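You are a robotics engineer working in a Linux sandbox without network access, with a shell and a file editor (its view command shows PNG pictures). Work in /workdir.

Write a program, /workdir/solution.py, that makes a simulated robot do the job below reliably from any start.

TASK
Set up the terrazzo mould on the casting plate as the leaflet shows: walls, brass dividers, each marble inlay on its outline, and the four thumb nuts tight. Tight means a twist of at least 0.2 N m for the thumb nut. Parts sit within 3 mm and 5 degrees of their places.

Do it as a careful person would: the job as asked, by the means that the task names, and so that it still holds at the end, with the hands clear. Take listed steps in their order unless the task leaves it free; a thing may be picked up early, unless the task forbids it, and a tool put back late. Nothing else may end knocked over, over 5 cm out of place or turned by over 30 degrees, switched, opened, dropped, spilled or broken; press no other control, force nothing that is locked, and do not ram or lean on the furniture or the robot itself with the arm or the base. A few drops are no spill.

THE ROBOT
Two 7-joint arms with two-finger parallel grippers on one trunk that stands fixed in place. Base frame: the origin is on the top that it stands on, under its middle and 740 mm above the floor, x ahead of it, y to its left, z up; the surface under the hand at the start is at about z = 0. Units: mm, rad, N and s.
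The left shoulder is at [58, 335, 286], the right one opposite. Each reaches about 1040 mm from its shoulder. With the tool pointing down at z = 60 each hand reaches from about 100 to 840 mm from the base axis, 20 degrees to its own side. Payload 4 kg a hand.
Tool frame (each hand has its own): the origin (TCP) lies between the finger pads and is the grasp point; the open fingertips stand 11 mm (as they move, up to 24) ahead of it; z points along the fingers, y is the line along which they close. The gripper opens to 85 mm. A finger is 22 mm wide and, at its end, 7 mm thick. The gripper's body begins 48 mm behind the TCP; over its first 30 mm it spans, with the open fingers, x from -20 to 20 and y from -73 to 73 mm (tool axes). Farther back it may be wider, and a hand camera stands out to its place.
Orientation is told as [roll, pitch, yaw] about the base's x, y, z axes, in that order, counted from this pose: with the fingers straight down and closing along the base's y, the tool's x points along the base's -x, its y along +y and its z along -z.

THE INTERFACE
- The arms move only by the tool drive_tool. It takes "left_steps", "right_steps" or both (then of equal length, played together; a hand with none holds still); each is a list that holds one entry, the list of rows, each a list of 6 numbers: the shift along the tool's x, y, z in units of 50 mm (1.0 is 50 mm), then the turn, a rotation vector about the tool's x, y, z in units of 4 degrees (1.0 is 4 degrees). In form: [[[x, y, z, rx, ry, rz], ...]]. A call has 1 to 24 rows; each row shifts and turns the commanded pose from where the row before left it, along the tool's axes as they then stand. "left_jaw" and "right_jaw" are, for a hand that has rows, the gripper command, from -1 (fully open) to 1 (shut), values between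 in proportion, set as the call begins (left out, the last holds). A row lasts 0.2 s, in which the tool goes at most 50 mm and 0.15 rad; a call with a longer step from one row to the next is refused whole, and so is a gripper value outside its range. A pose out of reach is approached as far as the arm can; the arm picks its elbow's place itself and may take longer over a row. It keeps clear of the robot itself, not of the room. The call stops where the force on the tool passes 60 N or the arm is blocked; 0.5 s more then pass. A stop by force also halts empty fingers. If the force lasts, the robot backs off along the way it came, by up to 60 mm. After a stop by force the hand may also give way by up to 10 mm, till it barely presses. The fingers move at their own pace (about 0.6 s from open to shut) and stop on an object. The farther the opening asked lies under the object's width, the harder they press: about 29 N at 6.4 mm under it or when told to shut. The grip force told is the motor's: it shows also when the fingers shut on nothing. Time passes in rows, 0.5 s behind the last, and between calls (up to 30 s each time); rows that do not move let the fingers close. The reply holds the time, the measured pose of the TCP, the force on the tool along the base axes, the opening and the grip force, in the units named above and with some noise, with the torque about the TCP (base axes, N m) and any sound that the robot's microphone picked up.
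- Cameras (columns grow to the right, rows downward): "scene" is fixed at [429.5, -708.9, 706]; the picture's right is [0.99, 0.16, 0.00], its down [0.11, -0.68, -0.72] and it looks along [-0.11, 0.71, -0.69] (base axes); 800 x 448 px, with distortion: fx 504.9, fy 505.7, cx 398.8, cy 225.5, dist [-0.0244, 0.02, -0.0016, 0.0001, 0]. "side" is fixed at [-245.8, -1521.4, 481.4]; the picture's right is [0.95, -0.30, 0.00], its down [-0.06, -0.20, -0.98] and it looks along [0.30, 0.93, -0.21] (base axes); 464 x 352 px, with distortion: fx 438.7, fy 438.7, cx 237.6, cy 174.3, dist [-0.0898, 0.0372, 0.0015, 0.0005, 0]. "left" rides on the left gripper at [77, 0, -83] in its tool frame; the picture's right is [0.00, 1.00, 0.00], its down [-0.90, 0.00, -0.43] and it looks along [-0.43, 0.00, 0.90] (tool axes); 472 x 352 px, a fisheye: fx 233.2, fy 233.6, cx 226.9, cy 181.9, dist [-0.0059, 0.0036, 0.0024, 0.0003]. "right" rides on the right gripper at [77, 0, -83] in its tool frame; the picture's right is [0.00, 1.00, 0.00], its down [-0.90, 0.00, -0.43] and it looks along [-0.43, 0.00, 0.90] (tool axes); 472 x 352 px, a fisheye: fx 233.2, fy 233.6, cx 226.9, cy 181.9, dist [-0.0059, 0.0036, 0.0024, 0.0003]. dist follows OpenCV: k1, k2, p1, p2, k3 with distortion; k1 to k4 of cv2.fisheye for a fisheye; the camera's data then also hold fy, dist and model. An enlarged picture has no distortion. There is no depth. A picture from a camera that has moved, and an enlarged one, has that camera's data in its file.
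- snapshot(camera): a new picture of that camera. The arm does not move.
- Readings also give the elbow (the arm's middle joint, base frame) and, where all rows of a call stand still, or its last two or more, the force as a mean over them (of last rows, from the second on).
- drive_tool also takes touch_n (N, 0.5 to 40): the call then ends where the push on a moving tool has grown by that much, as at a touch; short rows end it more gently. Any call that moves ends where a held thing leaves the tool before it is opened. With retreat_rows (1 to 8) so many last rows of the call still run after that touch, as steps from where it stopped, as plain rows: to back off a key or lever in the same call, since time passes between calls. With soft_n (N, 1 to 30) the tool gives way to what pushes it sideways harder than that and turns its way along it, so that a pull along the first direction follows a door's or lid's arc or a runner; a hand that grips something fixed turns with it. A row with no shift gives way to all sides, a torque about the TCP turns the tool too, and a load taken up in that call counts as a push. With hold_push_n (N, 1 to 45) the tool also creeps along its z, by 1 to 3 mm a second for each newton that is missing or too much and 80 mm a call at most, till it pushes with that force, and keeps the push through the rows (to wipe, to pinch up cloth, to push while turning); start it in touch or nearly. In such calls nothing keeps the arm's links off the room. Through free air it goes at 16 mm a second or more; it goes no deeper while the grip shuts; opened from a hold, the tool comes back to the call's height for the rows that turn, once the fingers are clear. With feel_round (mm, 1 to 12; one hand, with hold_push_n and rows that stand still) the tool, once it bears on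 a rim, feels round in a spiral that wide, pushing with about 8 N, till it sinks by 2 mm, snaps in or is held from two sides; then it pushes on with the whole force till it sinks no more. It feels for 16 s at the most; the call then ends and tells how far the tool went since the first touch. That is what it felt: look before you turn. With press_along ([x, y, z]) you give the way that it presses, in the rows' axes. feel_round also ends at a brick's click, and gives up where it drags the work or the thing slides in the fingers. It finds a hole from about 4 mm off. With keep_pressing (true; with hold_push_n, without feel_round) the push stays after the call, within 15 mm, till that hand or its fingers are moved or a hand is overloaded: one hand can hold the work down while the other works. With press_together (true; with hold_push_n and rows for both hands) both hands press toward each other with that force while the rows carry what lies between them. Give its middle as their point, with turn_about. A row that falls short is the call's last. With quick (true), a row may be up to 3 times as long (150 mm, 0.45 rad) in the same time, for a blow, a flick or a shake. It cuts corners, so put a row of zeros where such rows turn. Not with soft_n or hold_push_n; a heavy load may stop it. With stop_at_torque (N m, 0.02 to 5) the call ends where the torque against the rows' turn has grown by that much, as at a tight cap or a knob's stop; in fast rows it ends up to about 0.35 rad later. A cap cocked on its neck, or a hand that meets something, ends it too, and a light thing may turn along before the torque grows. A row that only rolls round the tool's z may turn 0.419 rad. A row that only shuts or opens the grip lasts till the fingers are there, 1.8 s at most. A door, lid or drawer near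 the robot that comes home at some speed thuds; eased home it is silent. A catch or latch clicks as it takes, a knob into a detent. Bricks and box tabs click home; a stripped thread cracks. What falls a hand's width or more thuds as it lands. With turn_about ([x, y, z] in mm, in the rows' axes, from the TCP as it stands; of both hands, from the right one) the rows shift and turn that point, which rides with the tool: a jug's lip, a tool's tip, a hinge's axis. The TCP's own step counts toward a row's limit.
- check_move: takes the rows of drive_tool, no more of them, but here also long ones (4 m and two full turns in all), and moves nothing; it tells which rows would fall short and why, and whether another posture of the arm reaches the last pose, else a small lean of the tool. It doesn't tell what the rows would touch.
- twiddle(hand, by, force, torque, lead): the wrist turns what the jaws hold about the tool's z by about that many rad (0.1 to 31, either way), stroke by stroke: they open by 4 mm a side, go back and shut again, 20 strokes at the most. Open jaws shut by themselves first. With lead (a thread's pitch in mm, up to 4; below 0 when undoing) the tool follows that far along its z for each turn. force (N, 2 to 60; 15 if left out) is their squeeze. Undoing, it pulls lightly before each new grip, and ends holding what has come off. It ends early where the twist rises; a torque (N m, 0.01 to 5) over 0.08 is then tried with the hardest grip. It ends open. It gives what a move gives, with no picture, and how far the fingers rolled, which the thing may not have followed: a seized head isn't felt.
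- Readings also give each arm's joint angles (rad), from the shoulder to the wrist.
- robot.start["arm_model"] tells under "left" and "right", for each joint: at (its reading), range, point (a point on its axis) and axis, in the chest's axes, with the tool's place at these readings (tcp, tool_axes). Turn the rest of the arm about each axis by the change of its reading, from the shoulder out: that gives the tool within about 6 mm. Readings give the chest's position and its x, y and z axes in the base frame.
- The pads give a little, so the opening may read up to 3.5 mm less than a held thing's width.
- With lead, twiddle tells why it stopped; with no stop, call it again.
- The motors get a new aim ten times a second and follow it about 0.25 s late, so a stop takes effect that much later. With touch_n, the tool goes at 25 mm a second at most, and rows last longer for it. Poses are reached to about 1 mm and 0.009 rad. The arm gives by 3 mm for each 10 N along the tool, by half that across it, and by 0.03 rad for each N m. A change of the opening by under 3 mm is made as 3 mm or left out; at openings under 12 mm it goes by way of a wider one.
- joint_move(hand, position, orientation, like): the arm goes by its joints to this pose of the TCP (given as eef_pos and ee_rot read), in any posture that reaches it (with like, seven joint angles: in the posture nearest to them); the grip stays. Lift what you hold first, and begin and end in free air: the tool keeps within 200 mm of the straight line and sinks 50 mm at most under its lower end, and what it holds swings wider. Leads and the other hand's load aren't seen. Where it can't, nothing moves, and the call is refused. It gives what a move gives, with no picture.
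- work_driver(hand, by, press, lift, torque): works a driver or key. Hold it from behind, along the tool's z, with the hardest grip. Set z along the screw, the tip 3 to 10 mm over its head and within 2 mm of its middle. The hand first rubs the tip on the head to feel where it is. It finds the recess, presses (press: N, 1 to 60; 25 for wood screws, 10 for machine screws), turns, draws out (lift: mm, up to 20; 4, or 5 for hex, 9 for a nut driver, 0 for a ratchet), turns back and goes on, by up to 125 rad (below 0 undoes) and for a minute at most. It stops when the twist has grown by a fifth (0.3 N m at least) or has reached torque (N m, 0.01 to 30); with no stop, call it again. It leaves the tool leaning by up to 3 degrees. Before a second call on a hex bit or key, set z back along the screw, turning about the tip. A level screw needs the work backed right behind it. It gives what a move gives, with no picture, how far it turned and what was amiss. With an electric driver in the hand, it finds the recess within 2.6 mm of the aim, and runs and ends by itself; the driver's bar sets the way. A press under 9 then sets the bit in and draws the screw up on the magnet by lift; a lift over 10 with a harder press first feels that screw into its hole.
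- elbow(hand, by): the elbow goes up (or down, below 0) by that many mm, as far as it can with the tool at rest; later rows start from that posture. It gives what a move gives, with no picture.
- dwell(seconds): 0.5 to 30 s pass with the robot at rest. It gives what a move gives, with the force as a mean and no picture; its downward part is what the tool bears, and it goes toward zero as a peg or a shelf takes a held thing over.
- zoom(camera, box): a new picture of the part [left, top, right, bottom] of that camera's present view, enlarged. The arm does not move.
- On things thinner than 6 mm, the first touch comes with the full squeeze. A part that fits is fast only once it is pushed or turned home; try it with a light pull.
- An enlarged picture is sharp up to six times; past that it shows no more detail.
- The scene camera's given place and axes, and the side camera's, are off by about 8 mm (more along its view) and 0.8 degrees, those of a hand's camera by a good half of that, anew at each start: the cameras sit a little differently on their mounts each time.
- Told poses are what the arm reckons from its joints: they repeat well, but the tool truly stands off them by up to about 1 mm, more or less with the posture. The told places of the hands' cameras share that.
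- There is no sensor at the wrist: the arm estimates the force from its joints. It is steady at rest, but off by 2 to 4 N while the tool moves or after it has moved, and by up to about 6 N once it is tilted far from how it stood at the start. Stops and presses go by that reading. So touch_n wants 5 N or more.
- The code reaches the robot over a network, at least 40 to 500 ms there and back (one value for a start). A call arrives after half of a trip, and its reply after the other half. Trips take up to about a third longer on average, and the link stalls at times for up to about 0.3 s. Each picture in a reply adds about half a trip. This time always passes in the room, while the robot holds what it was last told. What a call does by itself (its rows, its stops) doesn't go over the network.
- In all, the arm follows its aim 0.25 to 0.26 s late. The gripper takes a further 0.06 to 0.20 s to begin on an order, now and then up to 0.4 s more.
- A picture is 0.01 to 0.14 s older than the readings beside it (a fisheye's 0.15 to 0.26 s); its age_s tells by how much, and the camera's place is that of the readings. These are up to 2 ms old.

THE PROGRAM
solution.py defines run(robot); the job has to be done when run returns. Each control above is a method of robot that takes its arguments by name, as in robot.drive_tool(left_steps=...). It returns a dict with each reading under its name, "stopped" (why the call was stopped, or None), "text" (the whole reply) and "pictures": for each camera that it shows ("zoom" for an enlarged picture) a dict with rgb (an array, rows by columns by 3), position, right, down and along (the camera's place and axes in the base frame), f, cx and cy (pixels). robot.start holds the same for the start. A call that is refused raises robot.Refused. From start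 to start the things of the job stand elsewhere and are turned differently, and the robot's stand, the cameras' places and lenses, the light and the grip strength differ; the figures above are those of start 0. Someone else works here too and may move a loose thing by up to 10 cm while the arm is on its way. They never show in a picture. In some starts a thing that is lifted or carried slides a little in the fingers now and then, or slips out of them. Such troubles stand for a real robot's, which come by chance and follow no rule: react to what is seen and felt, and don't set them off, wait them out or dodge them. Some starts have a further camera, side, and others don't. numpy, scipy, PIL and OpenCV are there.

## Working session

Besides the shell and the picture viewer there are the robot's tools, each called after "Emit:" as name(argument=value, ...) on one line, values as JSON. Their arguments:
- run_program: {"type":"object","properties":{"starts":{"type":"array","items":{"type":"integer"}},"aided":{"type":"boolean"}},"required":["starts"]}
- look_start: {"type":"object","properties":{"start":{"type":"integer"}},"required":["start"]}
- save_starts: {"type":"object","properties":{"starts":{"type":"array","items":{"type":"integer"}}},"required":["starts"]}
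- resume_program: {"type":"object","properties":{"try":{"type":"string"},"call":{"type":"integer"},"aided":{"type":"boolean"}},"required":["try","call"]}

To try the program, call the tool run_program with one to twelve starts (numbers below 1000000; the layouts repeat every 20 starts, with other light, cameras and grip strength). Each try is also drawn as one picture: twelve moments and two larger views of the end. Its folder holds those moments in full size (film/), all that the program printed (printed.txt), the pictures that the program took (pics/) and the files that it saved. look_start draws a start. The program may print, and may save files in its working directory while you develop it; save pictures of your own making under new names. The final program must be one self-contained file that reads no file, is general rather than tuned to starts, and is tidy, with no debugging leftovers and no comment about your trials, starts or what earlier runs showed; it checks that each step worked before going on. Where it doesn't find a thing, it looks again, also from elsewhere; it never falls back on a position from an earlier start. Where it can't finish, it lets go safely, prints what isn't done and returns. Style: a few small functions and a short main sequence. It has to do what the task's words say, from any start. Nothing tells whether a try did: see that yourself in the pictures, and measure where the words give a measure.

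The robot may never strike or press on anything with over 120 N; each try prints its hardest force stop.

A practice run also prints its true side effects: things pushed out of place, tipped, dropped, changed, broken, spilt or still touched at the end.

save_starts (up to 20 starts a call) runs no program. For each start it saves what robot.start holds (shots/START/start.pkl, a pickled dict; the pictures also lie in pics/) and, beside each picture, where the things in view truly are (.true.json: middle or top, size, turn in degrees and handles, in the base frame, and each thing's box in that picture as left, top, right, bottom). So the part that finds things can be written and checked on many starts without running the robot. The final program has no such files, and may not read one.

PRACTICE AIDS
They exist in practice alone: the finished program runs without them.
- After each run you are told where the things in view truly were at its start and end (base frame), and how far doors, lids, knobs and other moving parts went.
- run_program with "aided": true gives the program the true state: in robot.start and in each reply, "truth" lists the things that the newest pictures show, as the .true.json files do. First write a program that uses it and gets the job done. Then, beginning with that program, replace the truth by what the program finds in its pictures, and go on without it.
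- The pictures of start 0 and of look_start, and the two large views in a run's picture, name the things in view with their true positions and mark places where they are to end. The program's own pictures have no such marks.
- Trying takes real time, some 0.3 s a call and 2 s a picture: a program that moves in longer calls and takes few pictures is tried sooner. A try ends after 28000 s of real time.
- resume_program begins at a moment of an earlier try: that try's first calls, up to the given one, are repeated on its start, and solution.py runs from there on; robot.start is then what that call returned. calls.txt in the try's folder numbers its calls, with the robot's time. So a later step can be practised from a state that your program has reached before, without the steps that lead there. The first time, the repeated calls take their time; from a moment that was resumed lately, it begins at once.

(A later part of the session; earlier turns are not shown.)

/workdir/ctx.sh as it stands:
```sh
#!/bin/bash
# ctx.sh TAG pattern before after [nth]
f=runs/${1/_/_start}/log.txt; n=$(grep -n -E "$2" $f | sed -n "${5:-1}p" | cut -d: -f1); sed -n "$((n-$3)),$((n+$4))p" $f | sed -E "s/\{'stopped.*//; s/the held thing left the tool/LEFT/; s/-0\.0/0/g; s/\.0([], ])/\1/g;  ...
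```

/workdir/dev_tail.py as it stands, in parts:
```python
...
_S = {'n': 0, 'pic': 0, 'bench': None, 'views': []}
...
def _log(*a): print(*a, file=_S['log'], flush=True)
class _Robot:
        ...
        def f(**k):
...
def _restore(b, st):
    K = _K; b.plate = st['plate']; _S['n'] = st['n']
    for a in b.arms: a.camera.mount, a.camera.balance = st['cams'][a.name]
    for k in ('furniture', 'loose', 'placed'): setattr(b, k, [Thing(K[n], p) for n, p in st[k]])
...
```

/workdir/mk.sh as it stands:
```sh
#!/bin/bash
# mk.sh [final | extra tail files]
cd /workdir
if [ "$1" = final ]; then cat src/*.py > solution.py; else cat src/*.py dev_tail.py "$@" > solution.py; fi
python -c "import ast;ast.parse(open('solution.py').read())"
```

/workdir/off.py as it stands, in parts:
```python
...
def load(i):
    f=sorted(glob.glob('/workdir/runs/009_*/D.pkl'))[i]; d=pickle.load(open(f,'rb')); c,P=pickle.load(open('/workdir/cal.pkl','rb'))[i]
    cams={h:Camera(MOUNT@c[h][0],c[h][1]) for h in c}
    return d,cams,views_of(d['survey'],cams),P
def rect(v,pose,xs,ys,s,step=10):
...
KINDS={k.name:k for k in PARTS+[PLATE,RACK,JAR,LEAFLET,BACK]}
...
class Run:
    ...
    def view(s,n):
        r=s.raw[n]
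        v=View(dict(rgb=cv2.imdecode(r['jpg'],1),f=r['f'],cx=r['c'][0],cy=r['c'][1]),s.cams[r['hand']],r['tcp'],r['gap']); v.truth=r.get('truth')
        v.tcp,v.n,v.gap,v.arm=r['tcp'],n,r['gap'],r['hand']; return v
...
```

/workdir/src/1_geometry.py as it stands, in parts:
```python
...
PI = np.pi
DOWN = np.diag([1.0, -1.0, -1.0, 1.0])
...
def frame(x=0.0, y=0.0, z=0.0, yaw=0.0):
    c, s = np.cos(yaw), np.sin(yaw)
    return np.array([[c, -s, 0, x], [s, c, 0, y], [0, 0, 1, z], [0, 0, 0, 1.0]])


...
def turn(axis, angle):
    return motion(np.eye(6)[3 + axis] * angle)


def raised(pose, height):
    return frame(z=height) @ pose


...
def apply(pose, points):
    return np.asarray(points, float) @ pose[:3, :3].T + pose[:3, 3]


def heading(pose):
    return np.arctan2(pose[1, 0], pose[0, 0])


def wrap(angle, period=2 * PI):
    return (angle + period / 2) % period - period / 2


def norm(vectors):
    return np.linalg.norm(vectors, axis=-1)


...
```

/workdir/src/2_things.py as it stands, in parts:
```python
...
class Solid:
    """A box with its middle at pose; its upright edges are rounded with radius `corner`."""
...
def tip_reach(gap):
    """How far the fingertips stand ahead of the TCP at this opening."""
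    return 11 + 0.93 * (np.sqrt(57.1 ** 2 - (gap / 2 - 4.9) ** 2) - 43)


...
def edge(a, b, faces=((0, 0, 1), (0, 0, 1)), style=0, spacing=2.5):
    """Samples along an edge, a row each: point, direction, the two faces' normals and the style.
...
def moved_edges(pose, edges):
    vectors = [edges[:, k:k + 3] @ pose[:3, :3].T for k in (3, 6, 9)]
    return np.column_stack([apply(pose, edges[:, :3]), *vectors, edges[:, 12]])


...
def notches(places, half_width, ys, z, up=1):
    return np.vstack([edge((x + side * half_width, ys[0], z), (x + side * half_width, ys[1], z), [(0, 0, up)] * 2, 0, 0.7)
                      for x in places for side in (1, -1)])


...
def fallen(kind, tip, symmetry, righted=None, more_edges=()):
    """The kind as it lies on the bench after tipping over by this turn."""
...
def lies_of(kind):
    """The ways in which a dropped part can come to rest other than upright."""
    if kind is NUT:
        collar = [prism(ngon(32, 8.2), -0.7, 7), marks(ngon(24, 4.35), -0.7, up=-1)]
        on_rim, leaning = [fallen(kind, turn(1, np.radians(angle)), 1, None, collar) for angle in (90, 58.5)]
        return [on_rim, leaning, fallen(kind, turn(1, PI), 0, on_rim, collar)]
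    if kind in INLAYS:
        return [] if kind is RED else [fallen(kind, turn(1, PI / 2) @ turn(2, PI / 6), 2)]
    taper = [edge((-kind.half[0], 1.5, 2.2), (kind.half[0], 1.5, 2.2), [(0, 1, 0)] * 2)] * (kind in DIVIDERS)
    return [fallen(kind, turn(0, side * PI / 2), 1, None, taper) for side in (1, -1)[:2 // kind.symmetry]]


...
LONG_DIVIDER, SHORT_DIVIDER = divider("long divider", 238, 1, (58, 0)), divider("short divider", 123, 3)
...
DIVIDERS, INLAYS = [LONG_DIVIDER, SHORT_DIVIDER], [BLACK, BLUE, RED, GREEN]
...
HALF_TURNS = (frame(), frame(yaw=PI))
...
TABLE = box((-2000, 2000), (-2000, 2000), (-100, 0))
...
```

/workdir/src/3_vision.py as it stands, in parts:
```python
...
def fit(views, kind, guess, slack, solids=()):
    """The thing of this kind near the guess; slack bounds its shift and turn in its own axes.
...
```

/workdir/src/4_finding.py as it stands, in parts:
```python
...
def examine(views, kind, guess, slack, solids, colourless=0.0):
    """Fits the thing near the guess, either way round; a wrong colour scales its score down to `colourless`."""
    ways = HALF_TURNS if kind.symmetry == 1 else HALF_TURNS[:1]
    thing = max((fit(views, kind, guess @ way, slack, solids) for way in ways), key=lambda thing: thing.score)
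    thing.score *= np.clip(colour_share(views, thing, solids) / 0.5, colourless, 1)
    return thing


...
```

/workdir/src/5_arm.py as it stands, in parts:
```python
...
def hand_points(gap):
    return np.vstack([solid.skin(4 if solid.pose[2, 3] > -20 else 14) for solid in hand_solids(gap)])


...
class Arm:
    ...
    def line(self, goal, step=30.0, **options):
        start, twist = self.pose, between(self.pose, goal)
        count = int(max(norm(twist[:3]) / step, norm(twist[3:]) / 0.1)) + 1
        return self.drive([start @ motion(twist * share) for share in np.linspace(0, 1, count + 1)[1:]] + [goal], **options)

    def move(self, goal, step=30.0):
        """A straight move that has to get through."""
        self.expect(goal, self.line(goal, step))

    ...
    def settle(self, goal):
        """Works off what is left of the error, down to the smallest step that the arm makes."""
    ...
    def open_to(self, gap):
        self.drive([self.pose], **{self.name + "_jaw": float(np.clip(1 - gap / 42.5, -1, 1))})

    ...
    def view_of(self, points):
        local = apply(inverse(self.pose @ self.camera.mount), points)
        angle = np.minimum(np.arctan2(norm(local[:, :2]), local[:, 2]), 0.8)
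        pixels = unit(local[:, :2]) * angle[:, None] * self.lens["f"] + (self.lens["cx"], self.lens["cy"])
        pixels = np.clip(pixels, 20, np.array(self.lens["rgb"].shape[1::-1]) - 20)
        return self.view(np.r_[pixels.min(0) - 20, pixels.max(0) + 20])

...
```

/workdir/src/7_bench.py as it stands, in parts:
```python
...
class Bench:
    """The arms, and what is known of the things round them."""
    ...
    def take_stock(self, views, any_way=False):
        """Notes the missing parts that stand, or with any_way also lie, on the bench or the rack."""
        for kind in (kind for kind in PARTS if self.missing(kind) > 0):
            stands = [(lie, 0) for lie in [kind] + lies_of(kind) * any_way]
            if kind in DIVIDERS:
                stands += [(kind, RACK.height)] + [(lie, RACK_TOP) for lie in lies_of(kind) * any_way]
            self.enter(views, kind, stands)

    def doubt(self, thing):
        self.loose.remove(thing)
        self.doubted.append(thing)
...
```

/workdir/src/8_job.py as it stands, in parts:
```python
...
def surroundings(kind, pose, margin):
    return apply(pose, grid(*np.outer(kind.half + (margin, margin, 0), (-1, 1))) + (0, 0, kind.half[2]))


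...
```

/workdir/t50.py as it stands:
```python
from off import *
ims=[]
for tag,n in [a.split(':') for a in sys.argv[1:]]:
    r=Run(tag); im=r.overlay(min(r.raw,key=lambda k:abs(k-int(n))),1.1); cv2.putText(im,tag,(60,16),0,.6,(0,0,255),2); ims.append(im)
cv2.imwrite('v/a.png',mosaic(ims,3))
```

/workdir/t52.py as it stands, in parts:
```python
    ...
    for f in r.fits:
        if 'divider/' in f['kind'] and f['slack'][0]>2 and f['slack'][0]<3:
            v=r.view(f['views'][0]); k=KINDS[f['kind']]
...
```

```bash
cd /workdir && cat > t53.py <<'E'
from off import *
ims=[]
for tag,i in (('014_16',0),('014_16',6),('014_3',0),('014_3',3),('014_5',1),('014_5',6),('014_8',4),('014_8',6)):
    r=Run(tag); f=[f for f in r.fits if 'divider/' in f['kind'] and 2<f['slack'][0]<3][i]
    v=r.view(f['views'][0]); tr=v.truth; tr=tr.get('things',tr) if isinstance(tr,dict) else tr
    x=min([x for x in tr if 'centre' in x],key=lambda x:norm(f['pose'][:3,3]-x['centre']))
    p=f['pose'].copy(); p[:2,3]=x['centre'][:2]; p[2,3]=3
    im=rect(v,p,(-26,26),(-20,20),8,4); 
    cv2.putText(im,'%s %d side %+d'%(tag,v.n,np.sign(p[:3,1]@v.tcp[:3,1])),(40,40),0,.6,(0,0,255),2); ims.append(im)
cv2.imwrite('v/a.png',mosaic(ims,4))
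E
python t53.py
```

```text
(no output)
```

View /workdir/v/a.png

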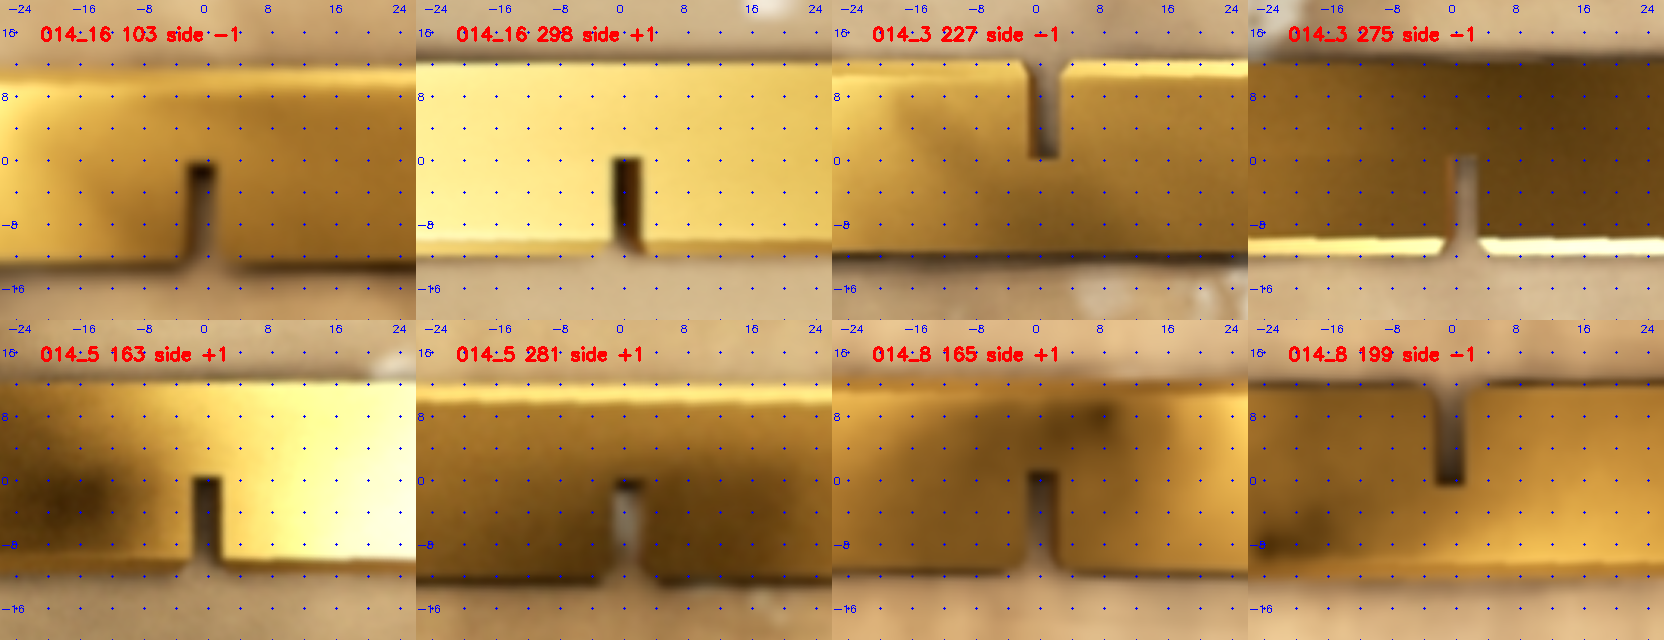

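```bash
cd /workdir && python - <<'E'
p='/workdir/src/2_things.py'; s=open(p).read()
s=s.replace('''    taper = [edge((-kind.half[0], 1.5, 2.2), (kind.half[0], 1.5, 2.2), [(0, 1, 0)] * 2)] * (kind in DIVIDERS)
    return [fallen(kind, turn(0, side * PI / 2), 1, None, taper) for side in (1, -1)[:2 // kind.symmetry]]
''','''    if kind in DIVIDERS:
        cuts = notches((-58, 0, 58), 1.9, (12, 22), 1.5) if kind is LONG_DIVIDER else notches([0, 0], 1.9, (2, 12), 1.5)
        face = np.vstack([cuts, edge((-kind.half[0], 2, 1.5), (kind.half[0], 2, 1.5))])
        return [fallen(kind, turn(0, -PI / 2), 1, None, [moved_edges(turn(0, PI / 2), face)])]
    return [fallen(kind, turn(0, side * PI / 2), 1) for side in (1, -1)]
''')
open(p,'w').write(s)
E
cat > t52.py <<'E'
from off import *
for tag in sys.argv[1:]:
    r=Run(tag); out=[]
    for f in r.fits:
        if 'divider/' in f['kind'] and f['slack'][0]>2 and f['slack'][0]<3:
            v=r.view(f['views'][0]); k=KINDS[f['kind']]
            ts=sorted([fit([v],k,f['pose']@h,[5,5,0,0,0,.05],[Solid(*x) for x in f['solids']]) for h in HALF_TURNS],key=lambda t:-t.score); t=ts[0]
            tr=v.truth; tr=tr.get('things',tr) if isinstance(tr,dict) else tr
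            x=min([x for x in tr if 'centre' in x],key=lambda x:norm(t.pose[:3,3]-x['centre']))
            out.append('%.2f/%.2f yaw %.0f y %.1f'%(t.score,ts[1].score,np.degrees(heading(t.pose)),((x['centre']-t.pose[:3,3])@t.pose[:3,:3])[1]))
    print(tag,' | '.join(out))
print(lies_of(LONG_DIVIDER)[0].rest)
E
python t52.py 014_16 014_3 014_5 014_8
cat > resume_tail.py <<'E'
def _resume(robot, tag, n):
    import glob
    d = '/workdir/runs/' + tag.replace('_', '_start'); st0 = _pickle.load(open('/workdir/shots/%s/start.pkl' % tag.split('_')[1], 'rb'))
    robot.start = {**st0, **robot.start, 'pictures': st0['pictures'], 'arm_model': st0['arm_model']}
    b = Bench(robot); sts = []
    with open(d + '/states.pkl', 'rb') as f:
        with contextlib.suppress(EOFError):
            while True: sts.append(_pickle.load(f))
    _restore(b, [s for s in sts if s['n'] <= n][-1]); _S['n'] = n
    return b
E
cat > exp_tail.py <<'E'
def _main(robot):
    b = _resume(robot, '014_16', 98); arm = b.arms[1]; k = lies_of(LONG_DIVIDER)[0]
    pose = frame(511.7, -395, 0, np.radians(60))
    for roll, press, how in ((0, 0, 'shut'), (3, 0, 'shut'), (-3, 0, 'shut'), (0, 14, 'shut'), (0, 0, 'steps'), (0, 14, 'steps'), (6, 8, 'shut'), (-6, 8, 'shut'), (3, 8, 'steps'), (-3, 8, 'steps')):
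        hover = pose @ frame(-30, 0, 62) @ DOWN
        if abs(wrap(heading(hover) - heading(arm.pose))) > 1.5: hover = hover @ frame(yaw=PI)
        arm.open_to(32); arm.move(hover)
        t = examine([arm.view_of(surroundings(k, pose, 8))], k, pose, [8, 8, 0, 0, 0, .08], [TABLE], 1); 
        side = np.sign(t.pose[:3, 1] @ arm.pose[:3, 1])
        pose = t.pose if abs(wrap(heading(t.pose) - heading(pose))) < 1.5 else t.pose @ frame(yaw=PI)
        g = pose @ frame(-30) @ DOWN
        if abs(wrap(heading(g) - heading(arm.pose))) > 1.5: g = g @ frame(yaw=PI)
        g = g @ turn(0, np.radians(roll)) @ frame(z=-tip_reach(32))
        arm.move(raised(g, 8)); arm.settle(raised(g, 8))
        arm.line(raised(g, -5), step=0.5, touch_n=5.25)
        if press: arm.move(raised(arm.pose, -0.3 * press))
        if how == 'steps':
            for gap in (28, 25, 21.5): arm.open_to(gap)
        arm.open_to(0)
        gap = arm.gap
        if gap > 15: arm.move(raised(arm.pose, 3 + .3 * press)); arm.move(raised(arm.pose, 6)); 
        _log('RESULT roll', roll, 'press', press, how, 'side', side, 'gap', gap, arm.gap)
        if gap > 15: arm.line(raised(arm.pose, -12), step=1, touch_n=6)
        arm.open_to(34); arm.move(raised(arm.pose, 20))
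E
./mk.sh resume_tail.py exp_tail.py
```

```text
014_16 0.88/0.73 yaw -120 y -0.5 | 0.87/0.75 yaw -121 y -0.0 | 0.86/0.72 yaw -120 y 0.1 | 0.86/0.75 yaw -121 y -0.5 | 0.89/0.73 yaw -121 y -0.2 | 0.82/0.73 yaw -123 y 0.2 | 0.85/0.56 yaw 179 y -0.1
014_3 0.92/0.60 yaw -120 y 0.5 | 0.90/0.65 yaw -123 y -0.2 | 0.88/0.61 yaw -120 y -0.2 | 0.84/0.57 yaw -122 y -0.2 | 0.87/0.58 yaw -121 y -0.1 | 0.79/0.57 yaw -122 y -0.3
014_5 0.87/0.55 yaw 151 y 0.3 | 0.83/0.58 yaw 154 y -0.3 | 0.85/0.53 yaw 151 y -0.3 | 0.87/0.56 yaw 154 y -0.5 | 0.87/0.55 yaw 162 y -0.2 | 0.89/0.57 yaw 167 y 0.2 | 0.87/0.68 yaw -90 y -0.1 | 0.81/0.68 yaw -82 y 0.6
014_8 0.54/0.45 yaw -90 y 1.3 | 0.54/0.49 yaw -90 y 0.4 | 0.58/0.50 yaw -89 y 1.1 | 0.57/0.53 yaw -89 y 1.3 | 0.84/0.61 yaw -88 y 0.9 | 0.86/0.61 yaw -87 y 0.6 | 0.85/0.60 yaw -86 y 0.3 | 0.79/0.52 yaw -120 y 1.1
[[  1.    0.    0.    0. ]
 [  0.    0.    1.  -12. ]
 [  0.   -1.    0.    1.6]
 [  0.    0.    0.    1. ]]
```

Emit:
resume_program(try="014_start16", call=98, aided=true)

```text
start 16: the program ran to its end; ended at 351 s after 112 calls; force stops 0; side effects: none; picture: runs/015_start16/film.png
truly, at the start (base frame, mm): side wall middle [387.0, 255.0, 14.0], turned 176.0 degrees; end wall middle [475.0, 527.0, 14.0], turned -150.0 degrees; side wall middle [164.0, 300.0, 14.0], turned -87.0 degrees; end wall middle [288.0, 354.0, 14.0], turned 43.0 degrees; long divider middle [416.0, -169.0, 12.0], turned -1.0 degrees; short divider middle [385.0, -270.0, 18.0], turned 0.0 degrees; short divider middle [385.0, -310.0, 18.0], turned 0.0 degrees; short divider middle [385.0, -350.0, 18.0], turned 0.0 degrees; round inlay middle [286.0, -312.0, 12.0], turned 48.0 degrees; round inlay middle [259.0, -113.0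, 12.0], turned 20.0 degrees; square inlay middle [116.0, -69.0, 12.0], turned -116.0 degrees; square inlay middle [466.0, -237.0, 12.0], turned -180.0 degrees; round inlay middle [230.0, 161.0, 12.0], turned 74.0 degrees; round inlay middle [83.0, -197.0, 12.0], turned -83.0 degrees; hexagon inlay middle [148.0, -136.0, 12.0], turned 167.0 degrees; hexagon inlay middle [505.0, -39.0, 12.0], turned -6.0 degrees
truly, at the end (base frame, mm): side wall middle [387.0, 255.0, 14.0], turned 176.0 degrees; end wall middle [475.0, 527.0, 14.0], turned -150.0 degrees; side wall middle [164.0, 300.0, 14.0], turned -87.0 degrees; end wall middle [288.0, 354.0, 14.0], turned 43.0 degrees; long divider middle [496.0, -380.0, 2.0], turned 58.0 degrees; short divider middle [385.0, -270.0, 18.0], turned 0.0 degrees; short divider middle [385.0, -310.0, 18.0], turned 0.0 degrees; short divider middle [385.0, -350.0, 18.0], turned 0.0 degrees; round inlay middle [286.0, -312.0, 12.0], turned 48.0 degrees; round inlay middle [259.0, -113.0, 12.0], turned 20.0 degrees; square inlay middle [116.0, -69.0, 12.0], turned -116.0 degrees; square inlay middle [466.0, -237.0, 12.0], turned -180.0 degrees; round inlay middle [230.0, 161.0, 12.0], turned 74.0 degrees; round inlay middle [83.0, -197.0, 12.0], turned -83.0 degrees; hexagon inlay middle [148.0, -136.0, 12.0], turned 167.0 degrees; hexagon inlay middle [505.0, -39.0, 12.0], turned -6.0 degrees
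```

```bash
cd /workdir && grep -E "RESULT|Error|GAVE|!!" runs/015_start16/log.txt; grep -B7 -m3 RESULT runs/015_start16/log.txt | cut -c1-130 | tail -17
```

```text
RESULT roll 0 press 0 shut side 1.0 gap 0.0 0.0
RESULT roll 3 press 0 shut side 1.0 gap 0.0 0.0
RESULT roll -3 press 0 shut side 1.0 gap 0.0 0.0
RESULT roll 0 press 14 shut side 1.0 gap 0.0 0.0
RESULT roll 0 press 0 steps side 1.0 gap 0.0 0.0
RESULT roll 0 press 14 steps side 1.0 gap 0.0 0.0
RESULT roll 6 press 8 shut side 1.0 gap 0.0 0.0
RESULT roll -6 press 8 shut side 1.0 gap 0.0 0.0
RESULT roll 3 press 8 steps side 1.0 gap 0.0 0.0
RESULT roll -3 press 8 steps side -1.0 gap 0.0 0.0
     #111 r 2  t218 [493.8, -419.7, 31.2] F [0.1, 0.1, 1.6] g 30.7   
     #112 r 2  t219 [493.7, -418.4, 31.3] F [-0.1, 0.0, 1.3] g 30.7   
     #113 r 2  t220 [493.8, -418.5, 31.4] F [-0.1, 0.0, 1.4] g 30.7   
     #114 r 2  t221 [492.9, -419.5, 31.3] F [0.0, -0.1, 0.4] g 30.7   
    settled [0.7, 0.3, 0.2, 0.1, 0.0, 0.3]
     #115 r 24 {'touch_n': 5.25} t226 [492.8, -420.0, 24.7] F [0.0, -0.2, 0.7] g 30.7  STOP in row 21 (right hand): touch 
     #116 r 1 {'right_jaw': 1.0} t227 [493.7, -419.1, 27.1] F [1.0, -0.7, 3.7] g 0.0   
RESULT roll 3 press 0 shut side 1.0 gap 0.0 0.0
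--
     #123 r 2  t233 [490.9, -417.0, 30.9] F [1.2, 0.3, 0.8] g 30.7   
     #124 r 2  t234 [492.1, -415.7, 30.8] F [2.1, -0.5, 0.6] g 30.7   
     #125 r 2  t235 [492.1, -416.8, 30.8] F [1.9, 0.0, 0.5] g 30.7   
     #126 r 2  t236 [491.0, -415.9, 30.8] F [1.3, -0.3, 0.4] g 30.7   
    settled [-0.3, 0.8, -0.2, -0.1, 0.1, 0.3]
     #127 r 24 {'touch_n': 5.25} t240 [491.4, -416.5, 24.7] F [1.1, -0.9, 1.8] g 30.7  STOP in row 17 (right hand): touch 
     #128 r 1 {'right_jaw': 1.0} t241 [492.5, -416.6, 27.1] F [0.8, -0.5, 4.9] g 0.0   
RESULT roll -3 press 0 shut side 1.0 gap 0.0 0.0
```

```bash
cd /workdir && grep -B7 -E "RESULT.*steps" runs/015_start16/log.txt | grep -v settled | cut -c1-120 | head -32; grep -B3 -E "RESULT roll -?6" runs/015_start16/log.txt | cut -c1-120; python t50.py 015_16:150 015_16:162 015_16:178 2>&1 | tail -1; grep -E "fit" runs/015_start16/log.txt | awk 'NR%2==0' | cut -c1-150
```

```text
     #143 r 3  t260 [481.8, -411.8, 30.8] F [1.4, 1.0, 0.7] g 30.7   
     #144 r 24 {'touch_n': 5.25} t264 [482.0, -411.6, 23.9] F [0.6, 0.9, 1.2] g 30.7  STOP in row 20 (right hand): touch
     #145 r 1 {'right_jaw': 0.34} t266 [482.1, -411.6, 24.1] F [1.5, 0.8, 1.0] g 28.0   
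     #146 r 1 {'right_jaw': 0.41} t266 [482.1, -411.6, 24.3] F [1.4, 0.8, 1.2] g 25.3   
     #147 r 1 {'right_jaw': 0.49} t268 [482.6, -411.3, 26.7] F [0.5, 0.1, 1.7] g 21.6  STOP in row 1 (right hand): the h
     #148 r 1 {'right_jaw': 1.0} t269 [483.1, -411.5, 27.1] F [1.3, 0.5, 3.3] g 0.0   
RESULT roll 0 press 0 steps side 1.0 gap 0.0 0.0
--
     #156 r 24 {'touch_n': 5.25} t280 [482.3, -411.3, 23.7] F [0.2, -0.5, 1.5] g 30.7  STOP in row 20 (right hand): touc
     #157 r 2  t281 [482.5, -411.5, 23.6] F [-1.6, -0.4, 9.8] g 31.2   
     #158 r 1 {'right_jaw': 0.34} t283 [484.3, -411.9, 23.9] F [0.7, -1.4, 10.3] g 28.5   
     #159 r 1 {'right_jaw': 0.41} t284 [484.5, -411.9, 24.3] F [0.6, -2.0, 10.5] g 24.0   
     #160 r 1 {'right_jaw': 0.49} t285 [486.4, -412.8, 27.6] F [1.8, -2.9, 16.1] g 16.8   
     #161 r 1 {'right_jaw': 1.0} t286 [487.0, -412.6, 27.2] F [3.5, -3.1, 14.5] g 0.0   
RESULT roll 0 press 14 steps side 1.0 gap 0.0 0.0
--
     #188 r 24 {'touch_n': 5.25} t324 [482.5, -408.9, 24.9] F [1.5, -1.0, 1.8] g 31.2  STOP in row 19 (right hand): touc
     #189 r 2  t325 [482.2, -408.8, 24.7] F [1.9, -0.9, 5.5] g 31.2   
     #190 r 1 {'right_jaw': 0.34} t326 [483.5, -409.5, 24.8] F [2.1, -2.4, 5.5] g 28.5   
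     #191 r 1 {'right_jaw': 0.41} t327 [483.1, -409.5, 24.8] F [3.1, -3.2, 4.1] g 25.9   
     #192 r 1 {'right_jaw': 0.49} t329 [483.3, -409.1, 26.6] F [2.9, -2.1, 2.2] g 21.1  STOP in row 1 (right hand): the 
     #193 r 1 {'right_jaw': 1.0} t330 [484.4, -409.6, 27.1] F [2.3, -1.8, 3.1] g 0.0   
RESULT roll 3 press 8 steps side 1.0 gap 0.0 0.0
--
     #203 r 24 {'touch_n': 5.25} t342 [471.9, -401.3, 24.9] F [-0.2, 0.8, 1.9] g 31.2  STOP in row 17 (right hand): touc
     #204 r 2  t343 [472.0, -401.4, 24.8] F [-0.8, 0.6, 5.5] g 31.2   
     #205 r 1 {'right_jaw': 0.34} t345 [471.2, -401.0, 24.8] F [-3.0, 1.8, 6.5] g 28.8   
     #206 r 1 {'right_jaw': 0.41} t346 [471.7, -401.1, 24.8] F [-2.1, 1.2, 5.4] g 25.6   
     #207 r 1 {'right_jaw': 0.49} t348 [472.1, -400.9, 27.3] F [-0.4, 0.5, 1.8] g 22.1  STOP in row 1 (right hand): the 
     #208 r 1 {'right_jaw': 1.0} t349 [472.2, -400.9, 27.4] F [0.3, 0.5, 0.6] g 0.0   
RESULT roll -3 press 8 steps side -1.0 gap 0.0 0.0
     #168 r 24 {'touch_n': 5.25} t296 [482.9, -411.6, 25.7] F [-0.7, -0.9, 0.9] g 30.7  STOP in row 19 (right hand): tou
     #169 r 2  t297 [484.2, -412.3, 25.0] F [-0.3, -1.3, 4.0] g 31.2   
     #170 r 1 {'right_jaw': 1.0} t299 [485.9, -412.3, 26.8] F [3.6, -1.9, 6.3] g 0.0   
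RESULT roll 6 press 8 shut side 1.0 gap 0.0 0.0
--
     #178 r 24 {'touch_n': 5.25} t310 [472.7, -403.1, 25.7] F [-0.2, -0.2, 0.7] g 31.2  STOP in row 16 (right hand): tou
     #179 r 2  t311 [473.0, -403.3, 25.6] F [-0.8, -0.4, 4.3] g 31.2   
     #180 r 1 {'right_jaw': 1.0} t312 [473.5, -403.1, 26.5] F [-0.9, 1.4, 7.9] g 0.0   
RESULT roll -6 press 8 shut side 1.0 gap 0.0 0.0
    fit [101] long divider/0 0.88 [510.2, -394.0, -0.0, -0.0, 0.0, -120.2] d [-0.1, -1.8, -0.0, -0.0, 0.0, -0.2] TRUE [-0.7, -0.7, 0.4] yaw -180 tilt 
    fit [109] long divider/0 0.87 [507.4, -392.4, 0.0, -0.0, 0.0, -120.0] d [0.0, -3.2, -0.0, -0.0, 0.0, 0.2] TRUE [-1.5, -0.2, 0.4] yaw 180 tilt 90
    fit [121] long divider/0 0.88 [506.3, -390.3, 0.0, -0.0, 0.0, -117.1] d [-1.2, -2.0, -0.0, -0.0, 0.0, 2.9] TRUE [-0.6, -1.7, 0.4] yaw -180 tilt 90
    fit [133] long divider/0 0.89 [500.9, -387.8, 0.0, -0.0, 0.0, -118.2] d [0.2, -5.9, -0.0, -0.0, 0.0, -1.1] TRUE [-0.8, -0.3, 0.4] yaw -180 tilt 90
    fit [142] long divider/0 0.84 [496.7, -385.4, 0.0, -0.0, 0.0, -119.5] d [-0.1, -4.9, -0.0, -0.0, 0.0, -1.3] TRUE [-1.4, -0.4, 0.4] yaw -180 tilt 9
    fit [153] long divider/0 0.88 [497.4, -385.3, 0.0, -0.0, 0.0, -119.6] d [-0.4, 0.6, -0.0, -0.0, 0.0, -0.1] TRUE [-1.4, -0.2, 0.4] yaw -179 tilt 90
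    fit [166] long divider/0 0.89 [495.4, -384.3, 0.0, -0.0, 0.0, -120.4] d [0.2, -2.3, -0.0, -0.0, 0.0, -0.8] TRUE [-1.5, -0.1, 0.4] yaw -180 tilt 90
    fit [175] long divider/0 0.89 [490.3, -378.5, 0.0, -0.0, 0.0, -121.3] d [-2.4, -7.3, -0.0, -0.0, 0.0, -0.8] TRUE [-0.3, -0.5, 0.4] yaw -180 tilt 9
    fit [185] long divider/0 0.46 [497.1, -382.8, 0.0, -0.0, 0.0, -121.7] d [0.1, 8.1, -0.0, -0.0, 0.0, -0.4] TRUE [-0.8, 1.7, 0.4] yaw -178 tilt 90
    fit [198] long divider/0 0.41 [490.5, -378.0, 0.0, -0.0, 0.0, -127.2] d [-0.6, -8.1, 0.0, -0.0, 0.0, -5.5] TRUE [-0.9, -3.9, 0.4] yaw -178 tilt 90
```

```bash
cd /workdir && cat > exp_tail.py <<'E'
def _main(robot):
    b = _resume(robot, '014_16', 98); arm = b.arms[1]; k = lies_of(LONG_DIVIDER)[0]
    pose = frame(511.7, -395, 0, np.radians(60))
    for pitch, press, yaw in ((-45, 0, 0), (-25, 0, 0), (-10, 0, 0), (-55, 8, 0), (25, 8, 0), (0, 28, 0), (-45, 15, 0), (0, 0, 15)):
        hover = pose @ frame(0, 0, 62) @ DOWN
        if abs(wrap(heading(hover) - heading(arm.pose))) > 1.5: hover = hover @ frame(yaw=PI)
        arm.open_to(40); arm.move(hover)
        t = examine([arm.view_of(surroundings(k, pose, 8))], k, pose, [14, 14, 0, 0, 0, .08], [TABLE], 1); 
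        pose = t.pose if abs(wrap(heading(t.pose) - heading(pose))) < 1.5 else t.pose @ frame(yaw=PI)
        g = pose @ frame(yaw=np.radians(yaw)) @ DOWN
        if abs(wrap(heading(g) - heading(arm.pose))) > 1.5: g = g @ frame(yaw=PI)
        g = g @ turn(1, np.radians(pitch)) @ frame(np.sign(pitch) * 11, 0, -tip_reach(36))
        g = raised(g, -apply(g, hand_points(36))[:, 2].min()); c = apply(g, hand_points(36)); c = c[c[:, 2] < .3].mean(0)
        g = frame(*(pose[:2, 3] - c[:2])) @ g
        arm.open_to(36); arm.move(raised(g, 30)); arm.move(raised(g, 8)); arm.settle(raised(g, 8))
        arm.line(raised(g, -6), step=0.6, touch_n=5.25)
        z = apply(arm.pose, hand_points(36))[:, 2].min()
        if press: arm.move(raised(arm.pose, -0.3 * press))
        arm.open_to(0)
        gap = arm.gap
        if gap > 15: arm.move(raised(arm.pose, 3 + .3 * press)); arm.move(raised(arm.pose, 6)); arm.view_of(surroundings(k, pose, 8))
        _log('RESULT pitch', pitch, 'press', press, yaw, 'touch z %.1f' % z, 'gap', gap, arm.gap)
        if gap > 15: arm.line(raised(arm.pose, -12), step=1, touch_n=6)
        arm.open_to(36); arm.move(raised(arm.pose, 20))
E
./mk.sh resume_tail.py exp_tail.py
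```

```text
(no output)
```

Emit:
resume_program(try="014_start16", call=98, aided=true)

```text
start 16: the program ran to its end; ended at 320 s after 85 calls; force stops 0; side effects: tz long is still touched; picture: runs/016_start16/film.png
truly, at the start (base frame, mm): side wall middle [387.0, 255.0, 14.0], turned 176.0 degrees; end wall middle [475.0, 527.0, 14.0], turned -150.0 degrees; side wall middle [164.0, 300.0, 14.0], turned -87.0 degrees; end wall middle [288.0, 354.0, 14.0], turned 43.0 degrees; long divider middle [416.0, -169.0, 12.0], turned -1.0 degrees; short divider middle [385.0, -270.0, 18.0], turned 0.0 degrees; short divider middle [385.0, -310.0, 18.0], turned 0.0 degrees; short divider middle [385.0, -350.0, 18.0], turned 0.0 degrees; round inlay middle [286.0, -312.0, 12.0], turned 48.0 degrees; round inlay middle [259.0, -113.0, 12.0], turned 20.0 degrees; square inlay middle [116.0, -69.0, 12.0], turned -116.0 degrees; square inlay middle [466.0, -237.0, 12.0], turned -180.0 degrees; round inlay middle [230.0, 161.0, 12.0], turned 74.0 degrees; round inlay middle [83.0, -197.0, 12.0], turned -83.0 degrees; hexagon inlay middle [148.0, -136.0, 12.0], turned 167.0 degrees; hexagon inlay middle [505.0, -39.0, 12.0], turned -6.0 degrees
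truly, at the end (base frame, mm): side wall middle [387.0, 255.0, 14.0], turned 176.0 degrees; end wall middle [475.0, 527.0, 14.0], turned -150.0 degrees; side wall middle [164.0, 300.0, 14.0], turned -87.0 degrees; end wall middle [288.0, 354.0, 14.0], turned 43.0 degrees; long divider middle [507.0, -391.0, 2.0], turned 58.0 degrees; short divider middle [385.0, -270.0, 18.0], turned 0.0 degrees; short divider middle [385.0, -310.0, 18.0], turned 0.0 degrees; short divider middle [385.0, -350.0, 18.0], turned 0.0 degrees; round inlay middle [286.0, -312.0, 12.0], turned 48.0 degrees; round inlay middle [259.0, -113.0, 12.0], turned 20.0 degrees; square inlay middle [116.0, -69.0, 12.0], turned -116.0 degrees; square inlay middle [466.0, -237.0, 12.0], turned -180.0 degrees; round inlay middle [230.0, 161.0, 12.0], turned 74.0 degrees; round inlay middle [83.0, -197.0, 12.0], turned -83.0 degrees; hexagon inlay middle [148.0, -136.0, 12.0], turned 167.0 degrees; hexagon inlay middle [505.0, -39.0, 12.0], turned -6.0 degrees
```

```bash
cd /workdir && grep -E "RESULT|Error|GAVE|!!" runs/016_start16/log.txt; grep -E "jaw': 1.0" runs/016_start16/log.txt | cut -c1-120
```

```text
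RESULT pitch -45 press 0 0 touch z 0.6 gap 10.4 10.4
RESULT pitch -25 press 0 0 touch z 0.5 gap 23.7 23.7
RESULT pitch -10 press 0 0 touch z 0.6 gap 24.0 24.0
RESULT pitch -55 press 8 0 touch z -7.0 gap 0.0 0.0
RESULT pitch 25 press 8 0 touch z 0.5 gap 23.7 23.7
  !! the arm fell short call 183
GAVE UP the arm fell short
     #106 r 1 {'right_jaw': 1.0} t214 [515.5, -386.7, 26.9] F [0.4, 1.3, 5.2] g 10.4   
     #117 r 1 {'right_jaw': 1.0} t231 [512.5, -394.6, 26.8] F [2.2, -1.2, 2.4] g 23.7   
     #135 r 1 {'right_jaw': 1.0} t255 [507.9, -400.7, 26.1] F [0.4, 1.3, 2.5] g 24.0   
     #152 r 1 {'right_jaw': 1.0} t278 [447.5, -496.7, 26.7] F [0.7, -2.8, -1.4] g 0.0   
     #163 r 1 {'right_jaw': 1.0} t295 [512.0, -395.6, 26.5] F [-0.8, 0.3, 9.7] g 23.7   
     #182 r 1 {'right_jaw': 1.0} t319 [512.9, -395.0, 26.2] F [-3.4, 0.0, 22.3] g 22.1   
```

```bash
cd /workdir && for f in runs/01[23]*/log.txt; do awk -v f=$f '/^PUT/{k=$2" "$3} /set_down/{print f, k}' $f; done | awk '{print $2,$3}' | sort | uniq -c; W=170 ./ctx.sh 014_8 'RESCUED short' 13 0 1; python t50.py 014_5:331 014_5:332 014_8:459 014_16:327 014_16:328 014_16:309
```

```text
      7 black hexagon
      3 blue round
      4 end wall
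      6 green round
      9 red square
      3 thumb nut
 #448 r 24  t830 [391.6 -474.6 299.7] F [0.5 3.5 0.4] g 43.9   
 #449 r 19  t834 [111.6 -630.3 322.9] F [-0.1 1.5 0.2] g 43.9   
 set_down
 #450 l 23  t840 [239.4 -85 73.4] F [-0.3 0.1 -0.2] g 2.9   
 #451 l 2  t841 [240.9 -85.1 52.3] F [0.2 -1.4 1.4] g 2.9   
 #452 l 15 {'touch_n': 7.0} t844 [240.7 -84.9 33.2] F [0 -0.6 1.5] g 2.9  STOP in row 13 (left hand): touch 
 #453 l 1 {'left_jaw': 0.46} t846 [240.8 -84.9 33.1] F [0.4 -0.9 1] g 22.7   
 #454 l 9  t848 [240.9 -85.1 88.3] F [-0.4 -0.4 -0.4] g 22.7   
 #455 l 4  t849 [239.2 -69.1 125.2] F [-1 -0.4 -1.4] g 22.7   
 #456 l 1 {'left_jaw': -1.0} t851 [239.2 -69.1 125] F [-1.1 -0.4 -1.5] g 85.3   
 fit [459] blue round inlay 0.80 [190.1 -53 0 0 0 0] d [-0.4 0 0 0 0 0] 
 fit [459] green round inlay 0.77 [189.9 -96.5 0 0 0 0] d [-0.1 0.2 0 0 0 0] 
 fit [459] short divider 0.73 [239.6 -119.1 0 0 0 90.4] d [0.9 0.4 0 0 0 0.4] 
RESCUED short divider call 459
```

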